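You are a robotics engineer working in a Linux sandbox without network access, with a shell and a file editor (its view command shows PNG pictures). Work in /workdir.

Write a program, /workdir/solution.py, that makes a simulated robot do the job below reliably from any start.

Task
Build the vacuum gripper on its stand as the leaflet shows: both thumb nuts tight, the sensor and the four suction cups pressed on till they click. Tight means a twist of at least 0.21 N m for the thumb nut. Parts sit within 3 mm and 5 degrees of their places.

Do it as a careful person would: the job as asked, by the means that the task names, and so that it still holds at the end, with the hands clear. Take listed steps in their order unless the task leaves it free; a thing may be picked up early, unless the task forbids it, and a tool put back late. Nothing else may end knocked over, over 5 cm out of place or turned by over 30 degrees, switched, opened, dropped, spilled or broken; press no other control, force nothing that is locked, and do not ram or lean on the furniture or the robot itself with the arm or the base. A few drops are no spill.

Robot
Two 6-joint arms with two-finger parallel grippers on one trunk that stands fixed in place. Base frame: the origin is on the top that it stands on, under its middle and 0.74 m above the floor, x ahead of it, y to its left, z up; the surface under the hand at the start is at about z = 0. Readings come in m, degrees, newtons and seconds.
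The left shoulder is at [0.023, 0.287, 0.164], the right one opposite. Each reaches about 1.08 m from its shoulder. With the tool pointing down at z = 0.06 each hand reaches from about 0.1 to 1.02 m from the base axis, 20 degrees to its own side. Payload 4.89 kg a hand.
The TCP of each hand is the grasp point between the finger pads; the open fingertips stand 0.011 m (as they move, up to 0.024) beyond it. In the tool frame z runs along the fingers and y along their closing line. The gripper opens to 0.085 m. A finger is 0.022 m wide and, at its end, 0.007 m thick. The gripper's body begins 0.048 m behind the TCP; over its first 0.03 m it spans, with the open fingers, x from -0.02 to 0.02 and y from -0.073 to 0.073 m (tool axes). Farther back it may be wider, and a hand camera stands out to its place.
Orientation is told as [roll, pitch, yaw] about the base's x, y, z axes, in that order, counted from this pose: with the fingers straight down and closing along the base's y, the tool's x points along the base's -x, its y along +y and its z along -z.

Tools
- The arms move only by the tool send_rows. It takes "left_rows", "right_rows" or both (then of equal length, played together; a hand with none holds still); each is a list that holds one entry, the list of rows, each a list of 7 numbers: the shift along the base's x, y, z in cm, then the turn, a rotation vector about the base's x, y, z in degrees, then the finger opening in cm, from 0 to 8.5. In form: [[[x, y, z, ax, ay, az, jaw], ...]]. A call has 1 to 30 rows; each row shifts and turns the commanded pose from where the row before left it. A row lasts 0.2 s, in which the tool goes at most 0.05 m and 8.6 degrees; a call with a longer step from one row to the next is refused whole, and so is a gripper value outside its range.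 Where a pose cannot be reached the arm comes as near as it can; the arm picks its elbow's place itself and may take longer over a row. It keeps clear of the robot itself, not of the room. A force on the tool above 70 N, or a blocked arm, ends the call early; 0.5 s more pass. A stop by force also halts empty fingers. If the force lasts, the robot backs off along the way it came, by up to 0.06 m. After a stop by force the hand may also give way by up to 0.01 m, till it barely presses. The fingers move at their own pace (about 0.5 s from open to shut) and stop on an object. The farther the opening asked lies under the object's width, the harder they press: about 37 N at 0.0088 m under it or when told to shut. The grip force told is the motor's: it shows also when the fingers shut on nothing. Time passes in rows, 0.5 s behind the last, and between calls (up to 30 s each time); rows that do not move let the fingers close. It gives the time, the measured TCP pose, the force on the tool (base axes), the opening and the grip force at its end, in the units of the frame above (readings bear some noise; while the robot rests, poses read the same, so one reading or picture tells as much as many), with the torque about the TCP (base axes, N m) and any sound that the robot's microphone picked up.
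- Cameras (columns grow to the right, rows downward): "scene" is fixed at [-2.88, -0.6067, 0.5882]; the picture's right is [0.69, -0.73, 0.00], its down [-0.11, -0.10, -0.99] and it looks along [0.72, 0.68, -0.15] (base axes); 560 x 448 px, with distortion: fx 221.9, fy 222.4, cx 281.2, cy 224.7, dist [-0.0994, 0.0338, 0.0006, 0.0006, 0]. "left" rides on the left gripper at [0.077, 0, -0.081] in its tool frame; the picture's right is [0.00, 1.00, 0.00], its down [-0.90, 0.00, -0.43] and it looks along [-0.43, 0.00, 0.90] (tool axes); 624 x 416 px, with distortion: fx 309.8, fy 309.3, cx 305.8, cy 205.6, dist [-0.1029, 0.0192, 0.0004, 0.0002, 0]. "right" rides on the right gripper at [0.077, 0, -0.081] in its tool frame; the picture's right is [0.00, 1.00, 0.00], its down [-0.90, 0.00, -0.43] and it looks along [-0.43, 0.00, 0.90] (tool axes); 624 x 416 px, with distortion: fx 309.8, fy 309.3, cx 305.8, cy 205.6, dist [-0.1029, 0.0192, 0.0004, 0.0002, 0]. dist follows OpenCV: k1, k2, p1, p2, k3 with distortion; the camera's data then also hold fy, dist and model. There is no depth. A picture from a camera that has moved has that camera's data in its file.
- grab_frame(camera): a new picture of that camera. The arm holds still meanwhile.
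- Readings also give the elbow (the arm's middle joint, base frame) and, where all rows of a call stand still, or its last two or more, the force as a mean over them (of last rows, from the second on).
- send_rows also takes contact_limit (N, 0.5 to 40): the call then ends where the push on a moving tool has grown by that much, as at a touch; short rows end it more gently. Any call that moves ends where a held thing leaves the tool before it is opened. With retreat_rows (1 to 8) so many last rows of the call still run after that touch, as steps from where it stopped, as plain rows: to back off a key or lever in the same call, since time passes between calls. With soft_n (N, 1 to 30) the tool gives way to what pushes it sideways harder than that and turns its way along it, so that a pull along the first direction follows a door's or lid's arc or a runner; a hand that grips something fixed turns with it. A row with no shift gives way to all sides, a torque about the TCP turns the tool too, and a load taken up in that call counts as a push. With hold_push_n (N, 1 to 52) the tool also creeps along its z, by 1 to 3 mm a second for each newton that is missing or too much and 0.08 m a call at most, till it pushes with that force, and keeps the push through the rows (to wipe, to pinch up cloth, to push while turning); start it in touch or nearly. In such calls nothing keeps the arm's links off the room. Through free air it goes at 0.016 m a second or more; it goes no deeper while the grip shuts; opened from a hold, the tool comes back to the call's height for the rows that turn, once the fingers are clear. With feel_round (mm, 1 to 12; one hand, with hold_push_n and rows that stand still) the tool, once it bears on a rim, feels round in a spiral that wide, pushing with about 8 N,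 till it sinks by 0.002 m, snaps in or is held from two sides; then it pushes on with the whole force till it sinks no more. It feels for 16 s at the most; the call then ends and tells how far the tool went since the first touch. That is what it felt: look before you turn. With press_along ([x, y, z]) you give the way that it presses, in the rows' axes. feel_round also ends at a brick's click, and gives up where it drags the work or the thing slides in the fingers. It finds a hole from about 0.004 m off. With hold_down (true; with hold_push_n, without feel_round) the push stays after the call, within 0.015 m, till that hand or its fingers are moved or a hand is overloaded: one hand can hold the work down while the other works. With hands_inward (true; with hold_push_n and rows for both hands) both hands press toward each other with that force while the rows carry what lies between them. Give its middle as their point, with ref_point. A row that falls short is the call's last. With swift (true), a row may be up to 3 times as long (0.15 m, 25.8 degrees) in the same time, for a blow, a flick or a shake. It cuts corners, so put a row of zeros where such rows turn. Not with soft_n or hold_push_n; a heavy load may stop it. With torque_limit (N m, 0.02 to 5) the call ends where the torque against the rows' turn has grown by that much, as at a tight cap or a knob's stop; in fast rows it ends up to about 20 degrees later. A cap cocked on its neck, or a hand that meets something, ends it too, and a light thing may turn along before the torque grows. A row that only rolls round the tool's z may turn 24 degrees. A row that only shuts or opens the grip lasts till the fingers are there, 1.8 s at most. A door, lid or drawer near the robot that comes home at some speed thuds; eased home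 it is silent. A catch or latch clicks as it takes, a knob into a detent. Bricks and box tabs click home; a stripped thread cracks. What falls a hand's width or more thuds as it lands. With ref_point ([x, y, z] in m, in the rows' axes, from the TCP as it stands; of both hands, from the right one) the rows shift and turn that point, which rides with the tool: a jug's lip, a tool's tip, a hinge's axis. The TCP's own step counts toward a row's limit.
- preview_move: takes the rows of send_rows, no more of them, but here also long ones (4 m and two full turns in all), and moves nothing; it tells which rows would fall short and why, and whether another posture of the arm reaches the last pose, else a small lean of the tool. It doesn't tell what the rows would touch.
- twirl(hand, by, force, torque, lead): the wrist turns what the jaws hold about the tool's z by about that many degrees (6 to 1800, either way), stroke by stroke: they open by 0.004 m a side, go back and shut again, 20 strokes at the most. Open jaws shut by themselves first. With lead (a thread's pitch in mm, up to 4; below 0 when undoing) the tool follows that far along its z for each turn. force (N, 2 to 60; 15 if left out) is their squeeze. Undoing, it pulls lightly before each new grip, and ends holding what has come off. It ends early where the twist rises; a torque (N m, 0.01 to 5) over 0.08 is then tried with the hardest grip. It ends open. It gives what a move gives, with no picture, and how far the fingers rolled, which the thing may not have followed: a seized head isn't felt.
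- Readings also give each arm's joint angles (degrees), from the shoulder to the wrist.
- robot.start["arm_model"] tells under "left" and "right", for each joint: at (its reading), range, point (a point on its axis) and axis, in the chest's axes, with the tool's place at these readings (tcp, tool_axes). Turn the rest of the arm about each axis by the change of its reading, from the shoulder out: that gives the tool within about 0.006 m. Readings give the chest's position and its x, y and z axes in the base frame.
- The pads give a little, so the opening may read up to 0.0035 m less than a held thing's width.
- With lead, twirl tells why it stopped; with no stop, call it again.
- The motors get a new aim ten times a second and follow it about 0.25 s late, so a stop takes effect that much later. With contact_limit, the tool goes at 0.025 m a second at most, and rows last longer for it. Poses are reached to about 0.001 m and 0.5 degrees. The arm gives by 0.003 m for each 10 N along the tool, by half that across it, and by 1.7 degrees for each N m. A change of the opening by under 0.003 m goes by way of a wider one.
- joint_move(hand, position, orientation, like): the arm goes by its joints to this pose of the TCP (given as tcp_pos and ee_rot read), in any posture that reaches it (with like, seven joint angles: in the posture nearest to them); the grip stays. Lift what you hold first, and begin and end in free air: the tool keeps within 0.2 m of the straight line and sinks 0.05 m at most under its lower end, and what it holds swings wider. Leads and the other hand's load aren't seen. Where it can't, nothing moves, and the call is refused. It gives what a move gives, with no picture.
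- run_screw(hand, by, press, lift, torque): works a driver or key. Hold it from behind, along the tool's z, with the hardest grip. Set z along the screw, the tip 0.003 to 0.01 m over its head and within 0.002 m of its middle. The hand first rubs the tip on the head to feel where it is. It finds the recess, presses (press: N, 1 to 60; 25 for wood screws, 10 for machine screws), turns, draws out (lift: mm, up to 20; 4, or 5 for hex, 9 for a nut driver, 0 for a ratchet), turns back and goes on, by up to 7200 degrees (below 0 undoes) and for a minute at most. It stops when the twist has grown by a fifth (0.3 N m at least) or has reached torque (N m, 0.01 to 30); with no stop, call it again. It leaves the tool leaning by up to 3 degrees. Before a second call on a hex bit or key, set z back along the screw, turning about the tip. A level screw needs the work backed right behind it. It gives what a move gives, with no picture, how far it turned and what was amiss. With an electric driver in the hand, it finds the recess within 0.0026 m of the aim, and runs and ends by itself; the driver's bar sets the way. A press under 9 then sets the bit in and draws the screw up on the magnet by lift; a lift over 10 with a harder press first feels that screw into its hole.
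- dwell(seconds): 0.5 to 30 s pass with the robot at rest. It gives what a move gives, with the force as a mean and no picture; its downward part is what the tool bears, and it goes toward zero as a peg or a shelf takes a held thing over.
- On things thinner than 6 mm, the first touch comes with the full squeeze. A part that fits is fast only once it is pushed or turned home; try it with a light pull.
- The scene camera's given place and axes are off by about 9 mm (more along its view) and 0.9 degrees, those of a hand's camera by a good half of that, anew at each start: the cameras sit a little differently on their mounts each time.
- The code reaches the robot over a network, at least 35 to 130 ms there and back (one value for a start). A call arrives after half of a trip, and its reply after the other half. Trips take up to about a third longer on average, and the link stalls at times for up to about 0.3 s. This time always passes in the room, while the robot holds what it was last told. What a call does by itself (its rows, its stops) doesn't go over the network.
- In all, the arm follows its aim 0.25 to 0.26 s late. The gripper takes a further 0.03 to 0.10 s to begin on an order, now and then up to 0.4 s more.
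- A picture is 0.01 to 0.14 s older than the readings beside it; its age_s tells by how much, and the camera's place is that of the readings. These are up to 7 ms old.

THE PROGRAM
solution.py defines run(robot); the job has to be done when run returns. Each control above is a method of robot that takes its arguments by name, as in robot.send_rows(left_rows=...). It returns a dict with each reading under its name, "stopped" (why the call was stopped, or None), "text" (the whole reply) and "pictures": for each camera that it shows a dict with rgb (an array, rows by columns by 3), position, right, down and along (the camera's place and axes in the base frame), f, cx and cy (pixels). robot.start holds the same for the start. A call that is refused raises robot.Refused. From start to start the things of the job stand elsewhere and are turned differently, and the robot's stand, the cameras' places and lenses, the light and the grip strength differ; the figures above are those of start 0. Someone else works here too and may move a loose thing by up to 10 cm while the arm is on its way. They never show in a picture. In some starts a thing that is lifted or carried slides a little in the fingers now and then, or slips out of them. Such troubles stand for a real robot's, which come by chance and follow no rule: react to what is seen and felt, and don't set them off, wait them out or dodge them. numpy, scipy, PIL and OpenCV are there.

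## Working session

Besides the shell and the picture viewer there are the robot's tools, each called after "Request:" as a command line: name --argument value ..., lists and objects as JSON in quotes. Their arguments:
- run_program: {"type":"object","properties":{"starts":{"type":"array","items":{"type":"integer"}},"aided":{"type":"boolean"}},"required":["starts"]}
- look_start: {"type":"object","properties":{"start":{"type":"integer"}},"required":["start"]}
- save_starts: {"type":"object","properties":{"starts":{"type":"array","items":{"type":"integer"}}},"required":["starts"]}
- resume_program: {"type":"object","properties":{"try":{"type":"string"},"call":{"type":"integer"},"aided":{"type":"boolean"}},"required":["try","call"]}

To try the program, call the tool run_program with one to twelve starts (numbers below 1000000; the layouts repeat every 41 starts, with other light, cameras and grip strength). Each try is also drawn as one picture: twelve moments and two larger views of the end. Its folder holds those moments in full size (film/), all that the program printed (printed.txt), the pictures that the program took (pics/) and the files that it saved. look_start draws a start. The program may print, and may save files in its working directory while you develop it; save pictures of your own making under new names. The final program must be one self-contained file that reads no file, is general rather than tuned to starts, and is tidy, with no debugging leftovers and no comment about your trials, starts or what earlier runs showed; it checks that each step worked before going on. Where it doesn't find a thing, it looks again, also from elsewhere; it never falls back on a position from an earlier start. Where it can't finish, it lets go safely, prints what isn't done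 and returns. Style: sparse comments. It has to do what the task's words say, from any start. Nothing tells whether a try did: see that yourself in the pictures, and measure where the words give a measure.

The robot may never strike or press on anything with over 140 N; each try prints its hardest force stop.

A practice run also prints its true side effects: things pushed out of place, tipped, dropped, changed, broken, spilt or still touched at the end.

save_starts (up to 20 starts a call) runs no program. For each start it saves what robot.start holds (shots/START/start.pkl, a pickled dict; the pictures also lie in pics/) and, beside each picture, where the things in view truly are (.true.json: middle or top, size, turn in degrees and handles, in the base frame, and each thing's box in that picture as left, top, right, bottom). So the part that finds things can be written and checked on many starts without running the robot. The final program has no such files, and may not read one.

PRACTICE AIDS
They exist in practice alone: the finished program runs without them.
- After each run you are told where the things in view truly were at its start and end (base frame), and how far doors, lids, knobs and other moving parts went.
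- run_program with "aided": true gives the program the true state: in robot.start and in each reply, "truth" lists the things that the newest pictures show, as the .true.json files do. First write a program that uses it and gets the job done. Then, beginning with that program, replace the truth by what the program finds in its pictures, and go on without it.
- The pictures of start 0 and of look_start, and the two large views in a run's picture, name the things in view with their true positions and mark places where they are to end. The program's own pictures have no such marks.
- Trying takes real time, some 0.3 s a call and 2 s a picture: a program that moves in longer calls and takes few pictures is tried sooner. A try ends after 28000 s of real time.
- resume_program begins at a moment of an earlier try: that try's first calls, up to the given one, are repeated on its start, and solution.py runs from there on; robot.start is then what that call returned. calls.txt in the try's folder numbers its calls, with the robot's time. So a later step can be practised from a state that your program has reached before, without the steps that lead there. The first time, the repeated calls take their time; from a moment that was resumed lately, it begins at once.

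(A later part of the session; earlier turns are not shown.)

Request:
run_program --starts '[24,26,30,71]' --aided true

```text
start 24: the program ran to its end; ended at 771 s after 266 calls; force stops 0; side effects: none; picture: runs/038_start24/film.png
truly, at the start (base frame, m): gripper frame middle [0.333, 0.227, 0.017], turned 172.0 degrees; thumb nut middle [0.392, -0.277, 0.01], turned 5.0 degrees; carton sensor middle [0.467, -0.332, 0.019], turned -138.0 degrees; suction cup middle [0.391, 0.052, 0.021], turned -107.0 degrees; suction cup middle [0.479, 0.004, 0.021], turned -14.0 degrees; leaflet middle [0.647, 0.02, 0.133], turned -96.0 degrees; sensor rest middle [0.4, -0.16, 0.007], turned -90.0 degrees; parts bin middle [0.675, -0.36, 0.038], turned -92.0 degrees
truly, at the end (base frame, m): gripper frame middle [0.295, 0.1, 0.063], turned 90.0 degrees; thumb nut middle [0.295, 0.15, 0.071], turned 161.0 degrees; thumb nut middle [0.295, 0.05, 0.071], turned 71.0 degrees; carton sensor middle [0.295, 0.1, 0.081], turned -79.0 degrees; suction cup middle [0.348, 0.205, 0.089], turned -137.0 degrees; suction cup middle [0.244, 0.206, 0.089], turned 0.0 degrees; suction cup middle [0.347, -0.005, 0.089], turned -14.0 degrees; suction cup middle [0.243, -0.004, 0.089], turned -60.0 degrees; leaflet middle [0.647, 0.02, 0.133], turned -96.0 degrees; sensor rest middle [0.4, -0.16, 0.007], turned -90.0 degrees
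The vacuum gripper is built.

start 26: the program ran to its end; ended at 1349 s after 387 calls; force stops 0; side effects: none; picture: runs/038_start26/film.png
truly, at the start (base frame, m): gripper frame middle [0.398, 0.377, 0.017], turned 79.0 degrees; thumb nut middle [0.171, -0.377, 0.01], turned -120.0 degrees; thumb nut middle [0.231, -0.228, 0.01], turned 140.0 degrees; carton sensor middle [0.218, -0.309, 0.019], turned -63.0 degrees; suction cup middle [0.382, -0.1, 0.021], turned 146.0 degrees; suction cup middle [0.42, -0.357, 0.021], turned 161.0 degrees; suction cup middle [0.299, -0.32, 0.021], turned -119.0 degrees; leaflet middle [0.631, 0.004, 0.133], turned -79.0 degrees; parts bin middle [0.675, -0.46, 0.038], turned -92.0 degrees; parts bin middle [0.675, -0.6, 0.038], turned -87.0 degrees; sensor rest middle [0.4, -0.26, 0.007], turned -90.0 degrees
truly, at the end (base frame, m): gripper frame middle [0.294, 0.0, 0.063], turned -90.0 degrees; thumb nut middle [0.295, 0.05, 0.071], turned 33.0 degrees; thumb nut middle [0.295, -0.05, 0.071], turned -169.0 degrees; carton sensor middle [0.294, 0.0, 0.081], turned -32.0 degrees; suction cup middle [0.346, 0.104, 0.089], turned -59.0 degrees; suction cup middle [0.346, -0.106, 0.089], turned 143.0 degrees; suction cup middle [0.242, 0.105, 0.089], turned -109.0 degrees; suction cup middle [0.242, -0.105, 0.089], turned -59.0 degrees; leaflet middle [0.631, 0.004, 0.133], turned -79.0 degrees; sensor rest middle [0.4, -0.26, 0.007], turned -90.0 degrees
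Trying again: the fingers did not close on the nut.
Trying again: the nut does not lie as it did.
Trying again: the nut did not come tight on the frame.
The vacuum gripper is built.

start 30: the program ran to its end; ended at 955 s after 306 calls; force stops 0; side effects: vg frame is still touched; picture: runs/038_start30/film.png
truly, at the start (base frame, m): gripper frame middle [0.299, -0.522, 0.017], turned -106.0 degrees; thumb nut middle [0.132, -0.139, 0.01], turned 88.0 degrees; thumb nut middle [0.042, 0.084, 0.01], turned -91.0 degrees; carton sensor middle [0.22, 0.154, 0.019], turned -179.0 degrees; suction cup middle [0.407, 0.105, 0.021], turned 31.0 degrees; suction cup middle [0.359, -0.108, 0.021], turned -25.0 degrees; suction cup middle [0.177, -0.015, 0.021], turned -34.0 degrees; suction cup middle [0.052, -0.191, 0.021], turned 140.0 degrees
truly, at the end (base frame, m): gripper frame middle [0.205, -0.2, 0.063], turned 90.0 degrees; thumb nut middle [0.132, -0.139, 0.01], turned 88.0 degrees; thumb nut middle [0.205, -0.25, 0.071], turned -17.0 degrees; carton sensor middle [0.22, 0.154, 0.019], turned -179.0 degrees; suction cup middle [0.407, 0.105, 0.021], turned 31.0 degrees; suction cup middle [0.359, -0.108, 0.021], turned -25.0 degrees; suction cup middle [0.177, -0.015, 0.021], turned -34.0 degrees; suction cup middle [0.052, -0.191, 0.021], turned 140.0 degrees
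Trying again: the nut slipped out of the fingers.
Trying again: the nut did not come tight on the frame.
Trying again: the right hand was stopped (stopped in row 23 (right hand): the arm was blocked (upper arm on something outside); the commanded pose is now the measured one).
Trying again: the right hand was stopped (stopped in row 2 (right hand): the arm was blocked (upper arm on something outside); the commanded pose is now the measured one).
Trying again: the right hand was stopped (stopped in row 2 (right hand): the arm was blocked (upper arm on something outside); the commanded pose is now the measured one).
Trying again: the right hand was stopped (stopped in row 2 (right hand): the arm was blocked (upper arm on something outside); the commanded pose is now the measured one).
Trying again: the right hand was stopped (stopped in row 2 (right hand): the arm was blocked (upper arm on something outside); the commanded pose is now the measured one).
Trying again: the right hand was stopped (stopped in row 2 (right hand): the arm was blocked (upper arm on something outside); the commanded pose is now the measured one).
Trying again: the right hand was stopped (stopped in row 2 (right hand): the arm was blocked (upper arm on something outside); the commanded pose is now the measured one).
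Trying again: the right hand was stopped (stopped in row 2 (right hand): the arm was blocked (upper arm on something outside); the commanded pose is now the measured one).
Trying again: the right hand was stopped (stopped in row 2 (right hand): the arm was blocked (upper arm on something outside); the commanded pose is now the measured one).
Stopped: the right hand was stopped (stopped in row 2 (right hand): the arm was blocked (upper arm on something outside); the commanded pose is now the measured one). Not done: thumb nut 2, the sensor, suction cup 1, suction cup 2, suction cup 3, suction cup 4, the last look.

start 71: the program ran to its end; ended at 579 s after 243 calls; force stops 0; side effects: vg frame is still touched; picture: runs/038_start71/film.png
truly, at the start (base frame, m): gripper frame middle [0.299, -0.522, 0.017], turned -106.0 degrees; thumb nut middle [0.132, -0.139, 0.01], turned 88.0 degrees; thumb nut middle [0.042, 0.084, 0.01], turned -91.0 degrees; carton sensor middle [0.22, 0.154, 0.019], turned -179.0 degrees; suction cup middle [0.407, 0.105, 0.021], turned 31.0 degrees; suction cup middle [0.359, -0.108, 0.021], turned -25.0 degrees; suction cup middle [0.177, -0.015, 0.021], turned -34.0 degrees; suction cup middle [0.052, -0.191, 0.021], turned 140.0 degrees
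truly, at the end (base frame, m): gripper frame middle [0.204, -0.201, 0.063], turned -90.0 degrees; thumb nut middle [0.132, -0.139, 0.01], turned 88.0 degrees; thumb nut middle [0.205, -0.25, 0.071], turned 105.0 degrees; carton sensor middle [0.22, 0.154, 0.019], turned -179.0 degrees; suction cup middle [0.407, 0.105, 0.021], turned 31.0 degrees; suction cup middle [0.359, -0.108, 0.021], turned -25.0 degrees; suction cup middle [0.177, -0.015, 0.021], turned -34.0 degrees; suction cup middle [0.052, -0.191, 0.021], turned 140.0 degrees
Trying again: the right hand was stopped (stopped in row 19 (right hand): the arm was blocked (upper arm on something outside); the commanded pose is now the measured one).
Trying again: the right hand was stopped (stopped in row 2 (right hand): the arm was blocked (upper arm on something outside); the commanded pose is now the measured one).
Trying again: the right hand was stopped (stopped in row 2 (right hand): the arm was blocked (upper arm on something outside); the commanded pose is now the measured one).
Trying again: the right hand was stopped (stopped in row 2 (right hand): the arm was blocked (upper arm on something outside); the commanded pose is now the measured one).
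Trying again: the right hand was stopped (stopped in row 2 (right hand): the arm was blocked (upper arm on something outside); the commanded pose is now the measured one).
Trying again: the right hand was stopped (stopped in row 2 (right hand): the arm was blocked (upper arm on something outside); the commanded pose is now the measured one).
Trying again: the right hand was stopped (stopped in row 2 (right hand): the arm was blocked (upper arm on something outside); the commanded pose is now the measured one).
Trying again: the right hand was stopped (stopped in row 2 (right hand): the arm was blocked (upper arm on something outside); the commanded pose is now the measured one).
Trying again: the right hand was stopped (stopped in row 2 (right hand): the arm was blocked (upper arm on something outside); the commanded pose is now the measured one).
Stopped: the right hand was stopped (stopped in row 2 (right hand): the arm was blocked (upper arm on something outside); the commanded pose is now the measured one). Not done: thumb nut 2, the sensor, suction cup 1, suction cup 2, suction cup 3, suction cup 4, the last look.
```

```bash
cd /workdir; ls; ls runs | tail -20; wc -l src/*.py; cat dev/mk.sh; cat dev/lg.sh
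```

```text
__pycache__
bak
dev
pics
runs
shots
solution.py
src
start0
035_start28
035_start29
035_start30
035_start31
037_start20
037_start21
037_start22
037_start23
037_start24
037_start25
037_start26
037_start27
037_start28
037_start29
037_start30
037_start31
038_start24
038_start26
038_start30
038_start71
  361 src/a_geom.py
  479 src/b_vision.py
  282 src/c_robot.py
  677 src/d_job.py
 1799 total
cd /workdir; cat src/*.py dev/dbg.py "$@" > solution.py; python3 -m py_compile solution.py && wc -l solution.py
sed -E 's/stopped in row ([0-9]+).*as far along as the tool got/ROW\1/; s/stopped in row 3 \([a-z]+ hand\): //; s/it sank and bears again.*measured one/SANK/; s/; the commanded pose is now the measured one//; s/  +/ /g; s/\[ /[/g' "$@" | grep -v '! None SANK\|calibrated\|measure.*True' | cut -c1-${W:-200}
```

```bash
cd /workdir; cat src/a_geom.py
```

```text
"""Build the vacuum gripper: frame on the stand, two thumb nuts, the sensor and four suction cups.

The hand cameras survey the table and are calibrated on the stand. Each part is measured again before it is
gripped and goes on by feel. A part that falls or has been moved is looked for, stood upright and fetched again.
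"""
from collections import namedtuple
from contextlib import suppress
from functools import lru_cache
from itertools import compress, islice, product
from operator import itemgetter

import cv2
import numpy as np
from scipy.ndimage import map_coordinates, maximum_filter
from scipy.optimize import least_squares
from scipy.sparse.csgraph import shortest_path
from scipy.spatial.transform import Rotation

HANDS = ("left", "right")
UP = np.array([0.0, 0.0, 1.0])

# Sizes in metres. A part is held at the height "hold" of its axis, with the TCP "back" behind that place.
# Its silhouette is looked for at the tilts (degrees).
Shape = namedtuple("Shape", "radius height hold back count tilts")
SHAPES = {
    "frame": Shape(0.139, 0.034, 0.0125, 0.015, 1, (0,)),
    "nut": Shape(0.015, 0.019, 0.017, 0.012, 2, (90,)),
    "sensor": Shape(0.0125, 0.038, 0.027, 0.013, 1, (0, 90, 180)),
    "cup": Shape(0.023, 0.042, 0.031, 0.004, 4, (0, 64, 84, 180)),
}
# The round parts as convex pieces, each a list of rings (height, radius).
PROFILES = {
    "nut": [[(0, 0.009), (0.007, 0.009)], [(0.007, 0.0148), (0.019, 0.0148)]],
    "sensor": [[(0, 0.008), (0.013, 0.009)], [(0.013, 0.0125), (0.036, 0.0125), (0.038, 0.009)]],
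    "cup": [[(0, 0.012), (0.013, 0.012)], [(0.013, 0.012), (0.018, 0.0205), (0.023, 0.014)],
            [(0.023, 0.014), (0.028, 0.0205), (0.034, 0.015)], [(0.034, 0.015), (0.0415, 0.0228)]],
}
PLATE_TOP, DISC_RADIUS, DISC_TOP, STUD_TOP, STUD_X = 0.006, 0.063, 0.046, 0.070, 0.05
BAR_TOP, SOCKET_TOP, CUP_SEAT, BARB_TOP = 0.016, 0.028, 0.022, 0.034
BARBS = list(product((-0.105, 0.105), (-0.0525, 0.0525)))
# How far the table reaches from the stand, less a margin. Behind it is a wall.
TABLE_BEFORE, TABLE_BEHIND, TABLE_BESIDE = 0.33, 0.45, 0.67
FRAME_BARS = ((0.0, 0.09, 0.017), (-0.105, 0.015, 0.07), (0.105, 0.015, 0.07))


class Trouble(Exception):
    """A step did not work out; it may be tried again."""


class NoWay(Trouble):
    """An arm cannot get there, though nothing was touched."""


# ---------------------------------------------------------------- geometry

def turn(yaw):
    c, s = np.cos(yaw), np.sin(yaw)
    return np.array([[c, -s, 0], [s, c, 0], [0, 0, 1]])


def rotvec(vector):
    return Rotation.from_rotvec(vector).as_matrix()


class Pose:
    def __init__(self, p, R=np.eye(3)):
        self.p, self.R = np.array(p, float), R

    def __matmul__(self, other):
        return Pose(self(other.p), self.R @ other.R)

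    def __call__(self, points):
        return np.asarray(points) @ self.R.T + self.p

    def inverse(self):
        return Pose(-self.R.T @ self.p, self.R.T)

    def shifted(self, shift):
        return Pose(self.p + shift, self.R)

    def raised(self, height):
        return self.shifted(height * UP)

    def backed(self, distance):
        """A tool's pose drawn back along its fingers."""
        return self.shifted(-distance * self.R[:, 2])

    def step_to(self, other):
        return np.r_[other.p - self.p, Rotation.from_matrix(other.R @ self.R.T).as_rotvec()]

    def stepped(self, step):
        return Pose(self.p + step[:3], rotvec(step[3:]) @ self.R)

    @property
    def yaw(self):
        return np.arctan2(-self.R[0, 1], self.R[1, 1])

    @property
    def tilt(self):
        return np.arccos(np.clip(self.R[2, 2], -1, 1))

    @property
    def upright(self):
        return self.tilt < 0.01


def flat(x, y, yaw=0.0, z=0.0):
    return Pose([x, y, z], turn(yaw))


def tipped(angle):
    return Pose([0, 0, 0], rotvec([0, angle, 0]))


def tool_rotation(yaw, lean=0.0):
    """Fingers down; a positive lean tips them toward the camera's side."""
    return turn(yaw) @ rotvec([0, lean, 0]) @ np.diag([-1.0, 1.0, -1.0])


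def apart(a, b):
    return float(np.hypot(a[0] - b[0], a[1] - b[1]))


def block(pose, x, y, half_x, half_y, rounding, bottom, top):
    """An upright box with rounded corners, given in the axes of a flat pose."""
    cx, cy, z = pose([x, y, 0])
    return [cx, cy, pose.yaw, half_x, half_y, rounding, z + bottom, z + top]


def block_distance(points, blocks):
    b = np.array(blocks)
    dx, dy, z = points[..., 0, None] - b[:, 0], points[..., 1, None] - b[:, 1], points[..., 2, None]
    c, s = np.cos(b[:, 2]), np.sin(b[:, 2])
    u, v = abs(c * dx + s * dy) - b[:, 3], abs(c * dy - s * dx) - b[:, 4]
    side = np.hypot(np.maximum(u, 0), np.maximum(v, 0)) + np.minimum(np.maximum(u, v), 0) - b[:, 5]
    level = np.maximum(b[:, 6] - z, z - b[:, 7])
    outside = np.hypot(np.maximum(side, 0), np.maximum(level, 0))
    return (outside + np.minimum(np.maximum(side, level), 0)).min(-1)


def in_sight(point, eye, blocks):
    return block_distance(point + np.linspace(0, 0.6, 40)[:, None] * (eye - point), blocks).min() > 0.002


def circle(x, y, z, radius, count):
    """Points and tangents."""
    angles = np.linspace(0, 2 * np.pi, count, endpoint=False)
    out = np.c_[np.cos(angles), np.sin(angles), 0 * angles]
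    return [x, y, z] + radius * out, np.cross(UP, out)


def block_points(b):
    """Points round a block's foot and top."""
    x, y, yaw, half_x, half_y, rounding, bottom, top = b
    out = circle(0, 0, 0, 1, 64)[0]
    ring = flat(x, y, yaw)(out / abs(out).max(1, keepdims=True) * [half_x, half_y, 0] + rounding * out)
    return np.vstack([ring + bottom * UP, ring + top * UP])


@lru_cache
def pieces_of(kind):
    """Convex point sets that make up a part, in its own axes."""
    if kind == "frame":
        return [block_points(b)[::8] for b in blocks_of(kind, flat(0, 0))[:len(FRAME_BARS)]]
    return [np.vstack([circle(0, 0, z, radius, 20)[0] for z, radius in rings]) for rings in PROFILES[kind]]


def points_of(kind, pose):
    return pose(np.vstack(pieces_of(kind)))


def middle_of(kind, pose):
    return pose(SHAPES[kind].height / 2 * UP)


def laid(kind, pose, level=0.0):
    """The pose raised or lowered until the part touches that level."""
    return pose.raised(level - points_of(kind, pose)[:, 2].min())


def overturned(kind, pose):
    return pose @ tipped(np.pi).raised(SHAPES[kind].height)


def blocks_of(kind, pose):
    if not pose.upright:
        if kind == "frame":
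            return [block(flat(*pose(ball[:3])[:2]), 0, 0, 0, 0, ball[3], 0, pose(ball[:3])[2] + ball[3])
                    for ball in balls_of(kind)]
        points = points_of(kind, pose)
        middle, size, angle = cv2.minAreaRect(points[:, :2].astype(np.float32))
        half_x, half_y = np.array(size) / 2 - 0.006
        return [block(flat(*middle, np.radians(angle)), 0, 0, half_x, half_y, 0.006, 0, points[:, 2].max())]
    if kind == "frame":
        return ([block(pose, x, 0, hx, hy, 0, 0, BAR_TOP) for x, hx, hy in FRAME_BARS]
                + [block(pose, x, y, 0, 0, 0.008, 0, BARB_TOP) for x, y in BARBS]
                + [block(pose, 0, 0, 0, 0, 0.015, 0, SOCKET_TOP)])
    if kind == "stand":
        return ([block(pose, 0, 0, 0.08, 0.05, 0, 0, PLATE_TOP), block(pose, 0, 0, 0, 0, 0.04, 0, DISC_TOP),
                 block(pose, 0, 0, 0, 0, DISC_RADIUS, 0.03, DISC_TOP)]
                + [block(pose, x, y, 0, 0, 0.008, 0, 0.014) for x, y in product((-0.068, 0.068), (-0.038, 0.038))]
                + [block(pose, x, 0, 0, 0, 0.004, DISC_TOP, STUD_TOP) for x in (-STUD_X, STUD_X)])
    if kind == "leaflet":
        return [block(pose, 0.097 + 0.075 * f, 0, 0.097 - 0.075 * f, 0.215, 0.012, 0, 0.265 * f + 0.04)
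                for f in np.arange(0.06, 1, 0.125)]
    if kind == "rest":
        return [block(pose, 0, 0, 0, 0, 0.029, 0, 0.013)]
    return [block(pose, 0, 0, 0, 0, SHAPES[kind].radius, 0, SHAPES[kind].height)]


def balls_of(kind):
    """Spheres (x, y, z, radius) that cover a part, in its own axes."""
    if kind != "frame":
        shape = SHAPES[kind]
        return np.array([[0, 0, shape.height / 2, max(shape.radius, shape.height / 2) + 0.002]])
    bar = [[x, 0, 0.014, 0.02] for x in np.linspace(-0.075, 0.075, 7)]
    ends = [[x, y, 0.014, 0.021] for x in (-0.105, 0.105) for y in np.linspace(-0.056, 0.056, 5)]
    return np.array(bar + ends)


def fingertip(opening):
    """How far the fingertips stand beyond the TCP."""
    return np.sqrt(0.057 ** 2 - (opening / 2 - 0.005) ** 2) - 0.032


PALM = 5


@lru_cache(1000)
def gripper_balls(opening):
    """Spheres that cover the gripper, in the tool's axes; the first PALM of them its body and its camera."""
    tip, half = fingertip(opening), opening / 2
    balls = [[0.082, 0, -0.098, 0.021], [0.052, 0, -0.114, 0.012], [-0.042, 0, -0.1, 0.024]]
    balls += [[0, 0, z, 0.04] for z in (-0.125, -0.165)]
    for s in (-1, 1):
        balls += [[x, s * (half + 0.006), tip - z, 0.007] for x in (-0.005, 0.005) for z in (0.007, 0.018, 0.03)]
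        balls += [[0, s * (half + 0.008), tip - 0.043, 0.013], [0, s * (half + 0.018), tip - 0.06, 0.016],
                  [0, s * (0.04 + 0.4 * half), tip - 0.078, 0.016], [0, s * (0.046 + 0.2 * half), tip - 0.096, 0.017],
                  [0, s * 0.02, -0.073, 0.026]]
    return np.array(balls)


def span(kind, held):
    """The width of a part between the fingers, for its pose in the tool's axes."""
    return 2 * FRAME_BARS[0][2] if kind == "frame" else round(np.ptp(points_of(kind, held)[:, 1]), 3)


def opening_for(kind, held):
    return span(kind, held) + 0.021


def ways_up(part, tool):
    """The directions that point up when a held part is upright, on its side and upside down."""
    axis, fingers = part.R[:, 2], tool.R[:, 2]
    side = axis * (axis @ fingers) - fingers
    return axis, side / (np.linalg.norm(side) + 1e-6), -axis


def way_up(pose):
    return int(np.digitize(pose.tilt, (0.6, 2.4)))


def rests(kind, held, spare=0.002):
    """The poses in which a part that is held like this can be set down at the origin, the most upright first."""
    balls = gripper_balls(span(kind, held))
    for up in ways_up(held, flat(0, 0)):
        room = balls[:, :3] @ up - balls[:, 3] - (points_of(kind, held) @ up).min()
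        if up[2] < -0.45 and room.min() > spare and room[:PALM].min() > spare + 0.004:
            x, y, z = held.R.T @ up
            pose = tipped(-np.arctan2(np.hypot(x, y), z)) @ flat(0, 0, -np.arctan2(y, x))
            yield laid(kind, pose.shifted(-middle_of(kind, pose)))


def grasp_of(kind, pose, yaw=0.0, lean=0.0, offset=0.0):
    """The tool's pose on a part. The fingertips clear the ground; with no offset also after a quarter turn."""
    shape, points = SHAPES[kind], points_of(kind, pose)
    level = pose.R if kind == "frame" or pose.upright else turn(np.arctan2(*pose.R[1::-1, 2]))
    hold = min(shape.hold, shape.height / 2) if offset else shape.hold
    tool = Pose(pose(hold * UP) + offset * level @ turn(yaw)[:, 0], level @ tool_rotation(yaw, lean)).backed(shape.back)
    across = (points - tool.p) @ tool.R[:, 1]
    tool = tool.shifted(tool.R[:, 1] * (across.min() + across.max()) / 2)
    for up in [level[:, 2]] + ([] if offset else [ways_up(pose, tool)[max(way_up(pose) - 1, 0)]]):
        lack = (points @ up).min() + 0.0035 - (tool([[-0.011, 0, 0.024], [0.011, 0, 0.024]]) @ up).min()
        tool = tool.shifted(max(lack, 0) * up)
    return tool


MAST = np.array([[0, 0, 0.018, 0.054], [0, 0, 0.06, 0.04]]
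                + [[x, y, 0.098, 0.015] for x in np.linspace(-0.1, 0.062, 10) for y in (-0.014, 0.014)]
                + [[-0.11 * (z - 0.1), 0, z, 0.022] for z in np.arange(0.13, 0.8, 0.03)])


class Arm:
    """Kinematics of one arm in its elbow-up posture; the left arm mirrors the right one."""
    UPPER, FORE, OFFSET, WRIST, HAND = 0.425, 0.392, 0.134, 0.1, 0.242
    RADII = np.array([0.075, 0.062, 0.062, 0.062, 0.062] + [0.048] * 5 + [0.06] * 4
                     + [0.042] * 6 + [0.04] * 7)
    INNER, OUTER, WRIST_AND_PALM = slice(0, 10), slice(22, None), slice(20, len(RADII) + PALM)

    def __init__(self, hand, start):
        model = start["arm_model"][hand]
        self.base = np.array(model["point"][0]) + start["chest position"]
        self.limits = np.radians(np.delete(model["range"], 2, 0) + np.array([4, -4]))
        self.mirror = np.array([1, -1 if hand == "left" else 1, 1])

    def solve(self, pose):
        """The joint angles for a pose of the tool, or None."""
        x, z = pose.R[:, 0] * self.mirror, pose.R[:, 2] * self.mirror
        centre = (pose.p - self.base) * self.mirror - self.HAND * z
        reach = np.hypot(*centre[:2])
        if reach < self.OFFSET + 0.03:
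            return None
        q1 = np.arctan2(centre[1], centre[0]) - np.arcsin(self.OFFSET / reach)
        out, side = turn(q1).T[:2]
        slope = np.arctan2(-z[2], z @ out)
        link = np.sin(slope) * out + np.cos(slope) * UP
        wrist = centre - self.WRIST * link
        a, b = wrist @ out, wrist[2]
        bend = (a * a + b * b - self.UPPER ** 2 - self.FORE ** 2) / (2 * self.UPPER * self.FORE)
        if abs(bend) > 0.95 and bend > 0 or bend < -1:
            return None
        q3 = np.arccos(bend)
        q2 = np.arctan2(a, b) - np.arctan2(self.FORE * np.sin(q3), self.UPPER + self.FORE * bend)
        q = np.array([q1, q2, q3, q2 + q3 - slope + np.pi / 2, np.arccos(z @ side),
                      np.arctan2(x @ np.cross(link, z), -x @ link)])
        return q if np.all((q > self.limits[:, 0]) & (q < self.limits[:, 1])) else None

    def links(self, joints):
        """For rows of joint angles: the centres of the arm's spheres, the TCP and the tool's axes."""
        q1, q2, q3, q4, q5, q6 = np.atleast_2d(joints).T[..., None]
        out, side = np.hstack([np.cos(q1), np.sin(q1), 0 * q1]), np.hstack([-np.sin(q1), np.cos(q1), 0 * q1])

        def along(angle):
            return np.sin(angle) * out + np.cos(angle) * UP

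        elbow = self.UPPER * along(q2)
        wrist = elbow + self.FORE * along(q2 + q3)
        link = along(q2 + q3 - q4 + np.pi / 2)
        z = np.sin(q5) * along(q2 + q3 - q4 + np.pi) + np.cos(q5) * side
        x = np.sin(q6) * np.cross(link, z) - np.cos(q6) * link
        centre = wrist + self.OFFSET * side + self.WRIST * link
        balls = [0 * out - h * UP for h in (0.14, 0.07, 0)] + [0.075 * side, 0.145 * side]
        balls += [0.138 * side + f * elbow for f in np.linspace(0.18, 0.85, 5)]
        balls += [elbow + s * side for s in (0.145, 0.09, 0.04, 0)]
        balls += [elbow + f * (wrist - elbow) + 0.007 * side for f in np.linspace(0.18, 1, 6)]
        balls += [wrist + s * side for s in (-0.02, 0.07)] + [centre - s * link for s in (0.115, 0.06)]
        balls += [centre + s * z for s in (-0.035, 0, 0.04)]
        x, z = x * self.mirror, z * self.mirror
        return (np.stack(balls, 1) * self.mirror + self.base,
                centre * self.mirror + self.base + self.HAND * z, np.stack([x, np.cross(z, x), z], -1))

    def pose(self, joints):
        _, tcp, axes = self.links(joints)
        return Pose(tcp[0], axes[0])

    def balls(self, joints, tool_balls):
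        centres, tcp, axes = self.links(joints)
        tool = tool_balls[:, :3] @ axes.transpose(0, 2, 1) + tcp[:, None]
        return np.concatenate([centres, tool], 1), np.r_[self.RADII, tool_balls[:, 3]]
```

```bash
cd /workdir; cat src/c_robot.py
```

```text
# ---------------------------------------------------------------- moving

OPEN, HOVER = 0.085, 0.12
SLACK = 0.024  # how much nearer than usual an arm may try to come to the robot's own links
PARKS = [np.radians([swing, shoulder, forearm - shoulder, forearm, 90, 0])
         for swing, shoulder, forearm in ((-55, -12, 85), (-110, -12, 85), (-160, -12, 85), (-135, 5, 45))]
TABLE = block(flat(0, 0), 0, 0, 2, 2, 0, -1, 0)
Stance = namedtuple("Stance", "cost hand pose load park")


class Thing:
    def __init__(self, kind, pose, score=0.0, loose=True):
        self.kind, self.pose, self.score, self.loose = kind, pose, score, loose


def wall(pose, distance):
    return block(pose, distance + 1, 0, 1, 2, 0, -1, 2)


def gap(centres, radii, other_centres, other_radii):
    distances = np.linalg.norm(centres[:, :, None] - other_centres[..., None, :, :], axis=-1)
    return (distances - radii[:, None] - other_radii).min((1, 2))


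class Cell:
    """The robot, what it knows of the table, and moves that keep clear of it."""

    def __init__(self, robot):
        self.robot, self.state = robot, robot.start
        self.arms = {hand: Arm(hand, robot.start) for hand in HANDS}
        self.mounts = {hand: np.zeros(6) for hand in HANDS}
        self.jaws = dict.fromkeys(HANDS, OPEN)
        self.loads = dict.fromkeys(HANDS)  # held things, their poses in the tool's axes
        self.things = []
        self.lost = None  # a thing that has to be looked for, at its last known pose
        # Cautious guesses until the table has been seen:
        self.furniture = [block(flat(0, 0), 0.8, 0, 0.5, 2, 0, 0, 0.27)]
        self.furniture += [b for y in (-0.4, 0, 0.4) for b in blocks_of("leaflet", flat(-0.05, y, np.pi))]
        self.walls = [wall(flat(0, 0), max(0.6, *(self.tool(hand).p[0] + 0.08 for hand in HANDS))),
                      wall(flat(0, 0, np.pi), 0.2)]
        self.sounds = []
        self.misses = []  # stances that did not work out
        self.dead_ends = []  # stances to which there is no way
        self.random = np.random.default_rng(0)

    def call(self, control, **arguments):
        try:
            self.state = getattr(self.robot, control)(**arguments)
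        except self.robot.Refused as refusal:
            raise Trouble(f"{control} was refused: {refusal}")
        self.sounds.append(str(self.state.get("heard") or ""))
        return self.state["stopped"]

    def tool(self, hand):
        R = Rotation.from_euler("xyz", self.state[hand + "_ee_rot"], degrees=True).as_matrix()
        return Pose(self.state[hand + "_tcp_pos"], R @ tool_rotation(0))

    def joints(self, hand):
        return np.radians(np.delete(self.state[hand + "_joint angles"], 2))

    def width(self, hand):
        return float(np.clip(self.state[hand + "_gripper_width"], 0, OPEN))

    @staticmethod
    def other(hand):
        return HANDS[1 - HANDS.index(hand)]

    @staticmethod
    def tool_balls(opening, load=None):
        if load is None:
            return gripper_balls(opening)
        balls = balls_of(load.kind)
        return np.vstack([gripper_balls(opening), np.c_[load.pose(balls[:, :3]), balls[:, 3]]])

    def clutter(self, *without):
        return self.furniture + [b for t in self.things if t not in without for b in blocks_of(t.kind, t.pose)]

    def blocks(self, *without):
        """All that is in the way, the table first."""
        return [TABLE] + self.walls + self.clutter(*without)

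    def body(self, hand, joints=None):
        """The spheres of an arm that stands still."""
        joints = self.joints(hand) if joints is None else joints
        centres, radii = self.arms[hand].balls(joints, self.tool_balls(self.width(hand), self.loads[hand]))
        return centres[0], radii

    def clearances(self, hand, joints, tool_balls, blocks, parked=None, slack=0.0):
        """For rows of joint angles: the gap to the room, and the gap to the robot beyond what it must keep."""
        centres, radii = self.arms[hand].balls(joints, tool_balls)
        own = gap(centres[:, Arm.OUTER], radii[Arm.OUTER], centres[:, Arm.INNER], radii[Arm.INNER])
        table = (centres[..., 2] - radii)[:, Arm.WRIST_AND_PALM].min(1)
        centres, radii = centres[:, 3:], radii[3:]
        other = gap(centres, radii, *self.body(self.other(hand), parked))
        mast = gap(centres, radii, MAST[:, :3], MAST[:, 3])
        return ((block_distance(centres, blocks) - radii).min(1),
                np.min([own - 0.04 + slack, other - 0.048 + slack, mast - 0.008, table - 0.004], 0))

    def rows(self, hand, poses):
        steps = [a.step_to(b) for a, b in zip([self.tool(hand)] + poses, poses)]
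        return [[*map(float, np.r_[100 * s[:3], np.degrees(s[3:])]), 100 * self.jaws[hand]] for s in steps]

    def follow(self, hand, poses, jaw=None, rest=0, **options):
        """Leads the tool through poses that lie a row apart; gives the reason of a stop."""
        if jaw is not None:
            self.jaws[hand] = jaw
        rows = self.rows(hand, poses) + [[0.0] * 6 + [100 * self.jaws[hand]]] * rest
        for i in range(0, len(rows), 30):
            stopped = self.call("send_rows", **{hand + "_rows": [rows[i:i + 30]]}, **options)
            load = self.loads[hand]
            if load and self.width(hand) < 0.4 * span(load.kind, load.pose):
                self.loads[hand] = None
                self.lost = Thing(load.kind, flat(*self.tool(hand).p[:2]))
                raise Trouble(f"the {load.kind} slipped out of the fingers")
            if stopped:
                return stopped
        return None

    def line(self, hand, goal, stride=0.025, **options):
        start = self.tool(hand)
        step = start.step_to(goal)
        count = int(max(np.linalg.norm(step[:3]) / stride, np.linalg.norm(step[3:]) / 0.1)) + 1
        return self.follow(hand, [start.stepped(step * (i + 1) / count) for i in range(count)], **options)

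    def shift(self, hand, height, stride=0.025, **options):
        return self.line(hand, self.tool(hand).raised(height), stride, **options)

    def set_jaws(self, hand, opening):
        self.follow(hand, [], jaw=opening, rest=1)

    def expect(self, hand, goal, stopped):
        miss = self.tool(hand).step_to(goal)
        if stopped:
            raise Trouble(f"the {hand} hand was stopped ({stopped})")
        if np.linalg.norm(miss[:3]) > 0.008 or np.linalg.norm(miss[3:]) > 0.06:
            raise NoWay(f"the {hand} hand did not arrive")

    def reach(self, hand, goal, stride=0.025, **options):
        self.expect(hand, goal, self.line(hand, goal, stride, **options))

    def settle(self, hand, goal, tolerance=0.0004):
        for _ in range(6):
            self.reach(hand, goal, rest=2)
            miss = self.tool(hand).step_to(goal)
            if np.hypot(*miss[:2]) < tolerance and np.linalg.norm(miss[3:]) < 15 * tolerance:
                return

    def sweep(self, hand, a, b):
        """Joint angles from a to b, a row apart."""
        _, tcp, axes = self.arms[hand].links(np.linspace(a, b, 9))
        travel = np.linalg.norm(np.diff(tcp, axis=0), axis=1).max() / 0.035
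        twist = Rotation.from_matrix(axes[1:] @ axes[:-1].transpose(0, 2, 1)).magnitude().max() / 0.125
        return np.linspace(a, b, int(max(8 * travel, 8 * twist, abs(b - a).max() / 0.14)) + 2)[1:]

    def route(self, hand, goal, opening, thorough=False):
        """A free way through joint space, from a roadmap whose edges are checked as they are needed."""
        arm, start = self.arms[hand], self.joints(hand)
        balls, blocks = self.tool_balls(opening, self.loads[hand]), self.blocks()
        ends = np.array(self.clearances(hand, np.array([start, goal]), balls, blocks))
        needed = np.minimum(ends.min(1) - 0.002, (0.02, 0.015))[:, None]

        def free(joints):
            return (np.array(self.clearances(hand, joints, balls, blocks)) > needed).all(0)

        vias = [arm.solve(arm.pose(q).raised(h)) for q in (start, goal) for h in (0.06, 0.14, 0.24)]
        for _ in range(60):
            swing, _, _, _, _, roll = start + self.random.uniform(-0.2, 1.2, 6) * (goal - start)
            shoulder, forearm = self.random.uniform((-0.4, 1.4), (0.5, 2.0))
            vias.append([swing + self.random.normal(0, 0.15), shoulder, forearm - shoulder, forearm, np.pi / 2, roll])
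        if thorough:
            spreads = np.linspace(0.1, 0.5, 50)
            vias += [q + self.random.normal(0, spread, 6) for q in (start, goal) for spread in spreads]
        vias = np.clip([q for q in vias if q is not None], *arm.limits.T)
        nodes = np.vstack([start, goal, vias[free(vias)]])
        costs = np.linalg.norm((nodes[:, None] - nodes) * [2, 2, 2, 1, 1, 0.5], axis=-1) + 0.1
        checked = set()
        for _ in range(600):
            lengths, before = shortest_path(costs, indices=0, return_predecessors=True)
            if np.isinf(lengths[1]):
                break
            edges, node = [], 1
            while node:
                edges.insert(0, (before[node], node))
                node = before[node]
            for a, b in edges:
                if (a, b) not in checked:
                    if not free(np.vstack([self.sweep(hand, nodes[a], nodes[b]), (nodes[a] + nodes[b]) / 2])).all():
                        costs[a, b] = costs[b, a] = 0
                        break
                    checked.add((a, b))
            else:
                return np.vstack([self.sweep(hand, nodes[a], nodes[b]) for a, b in edges])
        if thorough:
            raise NoWay(f"no free way for the {hand} arm")
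        return self.route(hand, goal, opening, thorough=True)

    def travel(self, hand, goal, jaw=None):
        arm = self.arms[hand]
        joints = arm.solve(goal)
        if joints is None:
            raise NoWay(f"the {hand} hand cannot reach there")
        path = self.route(hand, joints, max(self.width(hand), jaw or 0))
        _, tcp, axes = arm.links(path)
        error = arm.pose(self.joints(hand)).step_to(self.tool(hand))
        poses = [Pose(p, R).stepped(error * f) for p, R, f in zip(tcp, axes, np.linspace(1, 0, len(path) + 1)[1:])]
        self.expect(hand, goal, self.follow(hand, poses, jaw=jaw, rest=1))

    def parks(self, hand):
        """The free resting places of an arm, its present one first."""
        room = self.clearances(hand, np.array(PARKS), gripper_balls(OPEN), self.blocks())[0]
        return sorted((park for park, space in zip(PARKS, room) if space > 0.02),
                      key=lambda park: abs(park - self.joints(hand)).max() > 0.05)

    def park(self, hand, joints):
        if abs(self.joints(hand) - joints).max() > 0.05:
            self.travel(hand, self.arms[hand].pose(joints))

    def go(self, stance, height=0.0, jaw=None):
        """Parks the idle arm and brings the other one over the stance; tells whether there was a way."""
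        idle = self.other(stance.hand)
        try:
            try:
                self.park(idle, stance.park)
            except NoWay:
                self.park(stance.hand, self.parks(stance.hand)[0])
                self.park(idle, stance.park)
            self.travel(stance.hand, stance.pose.backed(height), jaw)
            return True
        except NoWay:
            self.dead_ends.append(stance)
            return False

    def gets_down(self, stance):
        """Asks the robot whether its own links let the hand go on to the stance."""
        rows = self.rows(stance.hand, [stance.pose.backed(height) for height in (0.06, 0.03, 0.0)])
        if "short" not in self.robot.preview_move(**{stance.hand + "_rows": [rows]})["text"]:
            return True
        self.dead_ends += [stance._replace(park=park) for park in PARKS]
        return False

    def stances(self, hands, options, blocks, heights=(0.0,), margin=0.002, jaw=OPEN, slack=0.0):
        """Of the options (a pose of the tool and its load) those that can be taken and left, the best first."""
        found = []
        parks = {hand: self.parks(self.other(hand)) for hand in hands}
        for hand, (pose, load) in product(hands, options):
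            joints = [self.arms[hand].solve(pose.backed(h)) for h in heights]
            if any(q is None for q in joints):
                continue
            joints = np.array(joints)
            opening = opening_for(load.kind, load.pose) if load else jaw
            shut_off = [end.park for end in self.dead_ends if end.hand == hand
                        and np.linalg.norm(end.pose.backed(Arm.HAND).p - pose.backed(Arm.HAND).p) < 0.03]
            choices = []
            for rank, park in enumerate(parks[hand]):
                room, robot = np.min(self.clearances(hand, joints, gripper_balls(opening), blocks[1:], park, slack), 1)
                if load and room >= margin:
                    laden = self.clearances(hand, joints[np.array(heights) > 0.05], self.tool_balls(opening, load),
                                            blocks, park, slack)
                    room, robot = min(room, laden[0].min()), min(robot, laden[1].min())
                if room < margin:
                    break
                if robot > 0 and all(park is not other for other in shut_off):
                    cost = (0.6 * rank - 100 * min(room, 0.02) - 50 * min(robot, 0.03) - 200 * min(robot, slack)
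                            + 0.25 * abs(joints[0, 5]) + 2 * abs(apart(pose.p, self.arms[hand].base) - 0.45)
                            + 3 * (1 + pose.R[2, 2]))
                    cost += 2 * sum(h == hand and (abs(p.step_to(pose)) < [0.03] * 3 + [0.5] * 3).all()
                                    for h, p in self.misses)
                    choices.append(Stance(cost, hand, pose, load, park))
                    if robot > slack:
                        break
            found += sorted(choices, key=first)[:1]
        return sorted(found, key=first)

    def look(self, hand, at_load=False):
        picture = self.robot.grab_frame(camera=hand)["pictures"][hand]
        own, other = self.body(hand), self.body(self.other(hand))
        if at_load:
            own = [part[:len(Arm.RADII) + len(gripper_balls(0))] for part in own]
        return View(picture, self.mounts[hand],
                    (np.vstack([own[0], other[0], MAST[:, :3]]), np.r_[own[1], other[1], MAST[:, 3]]))
```

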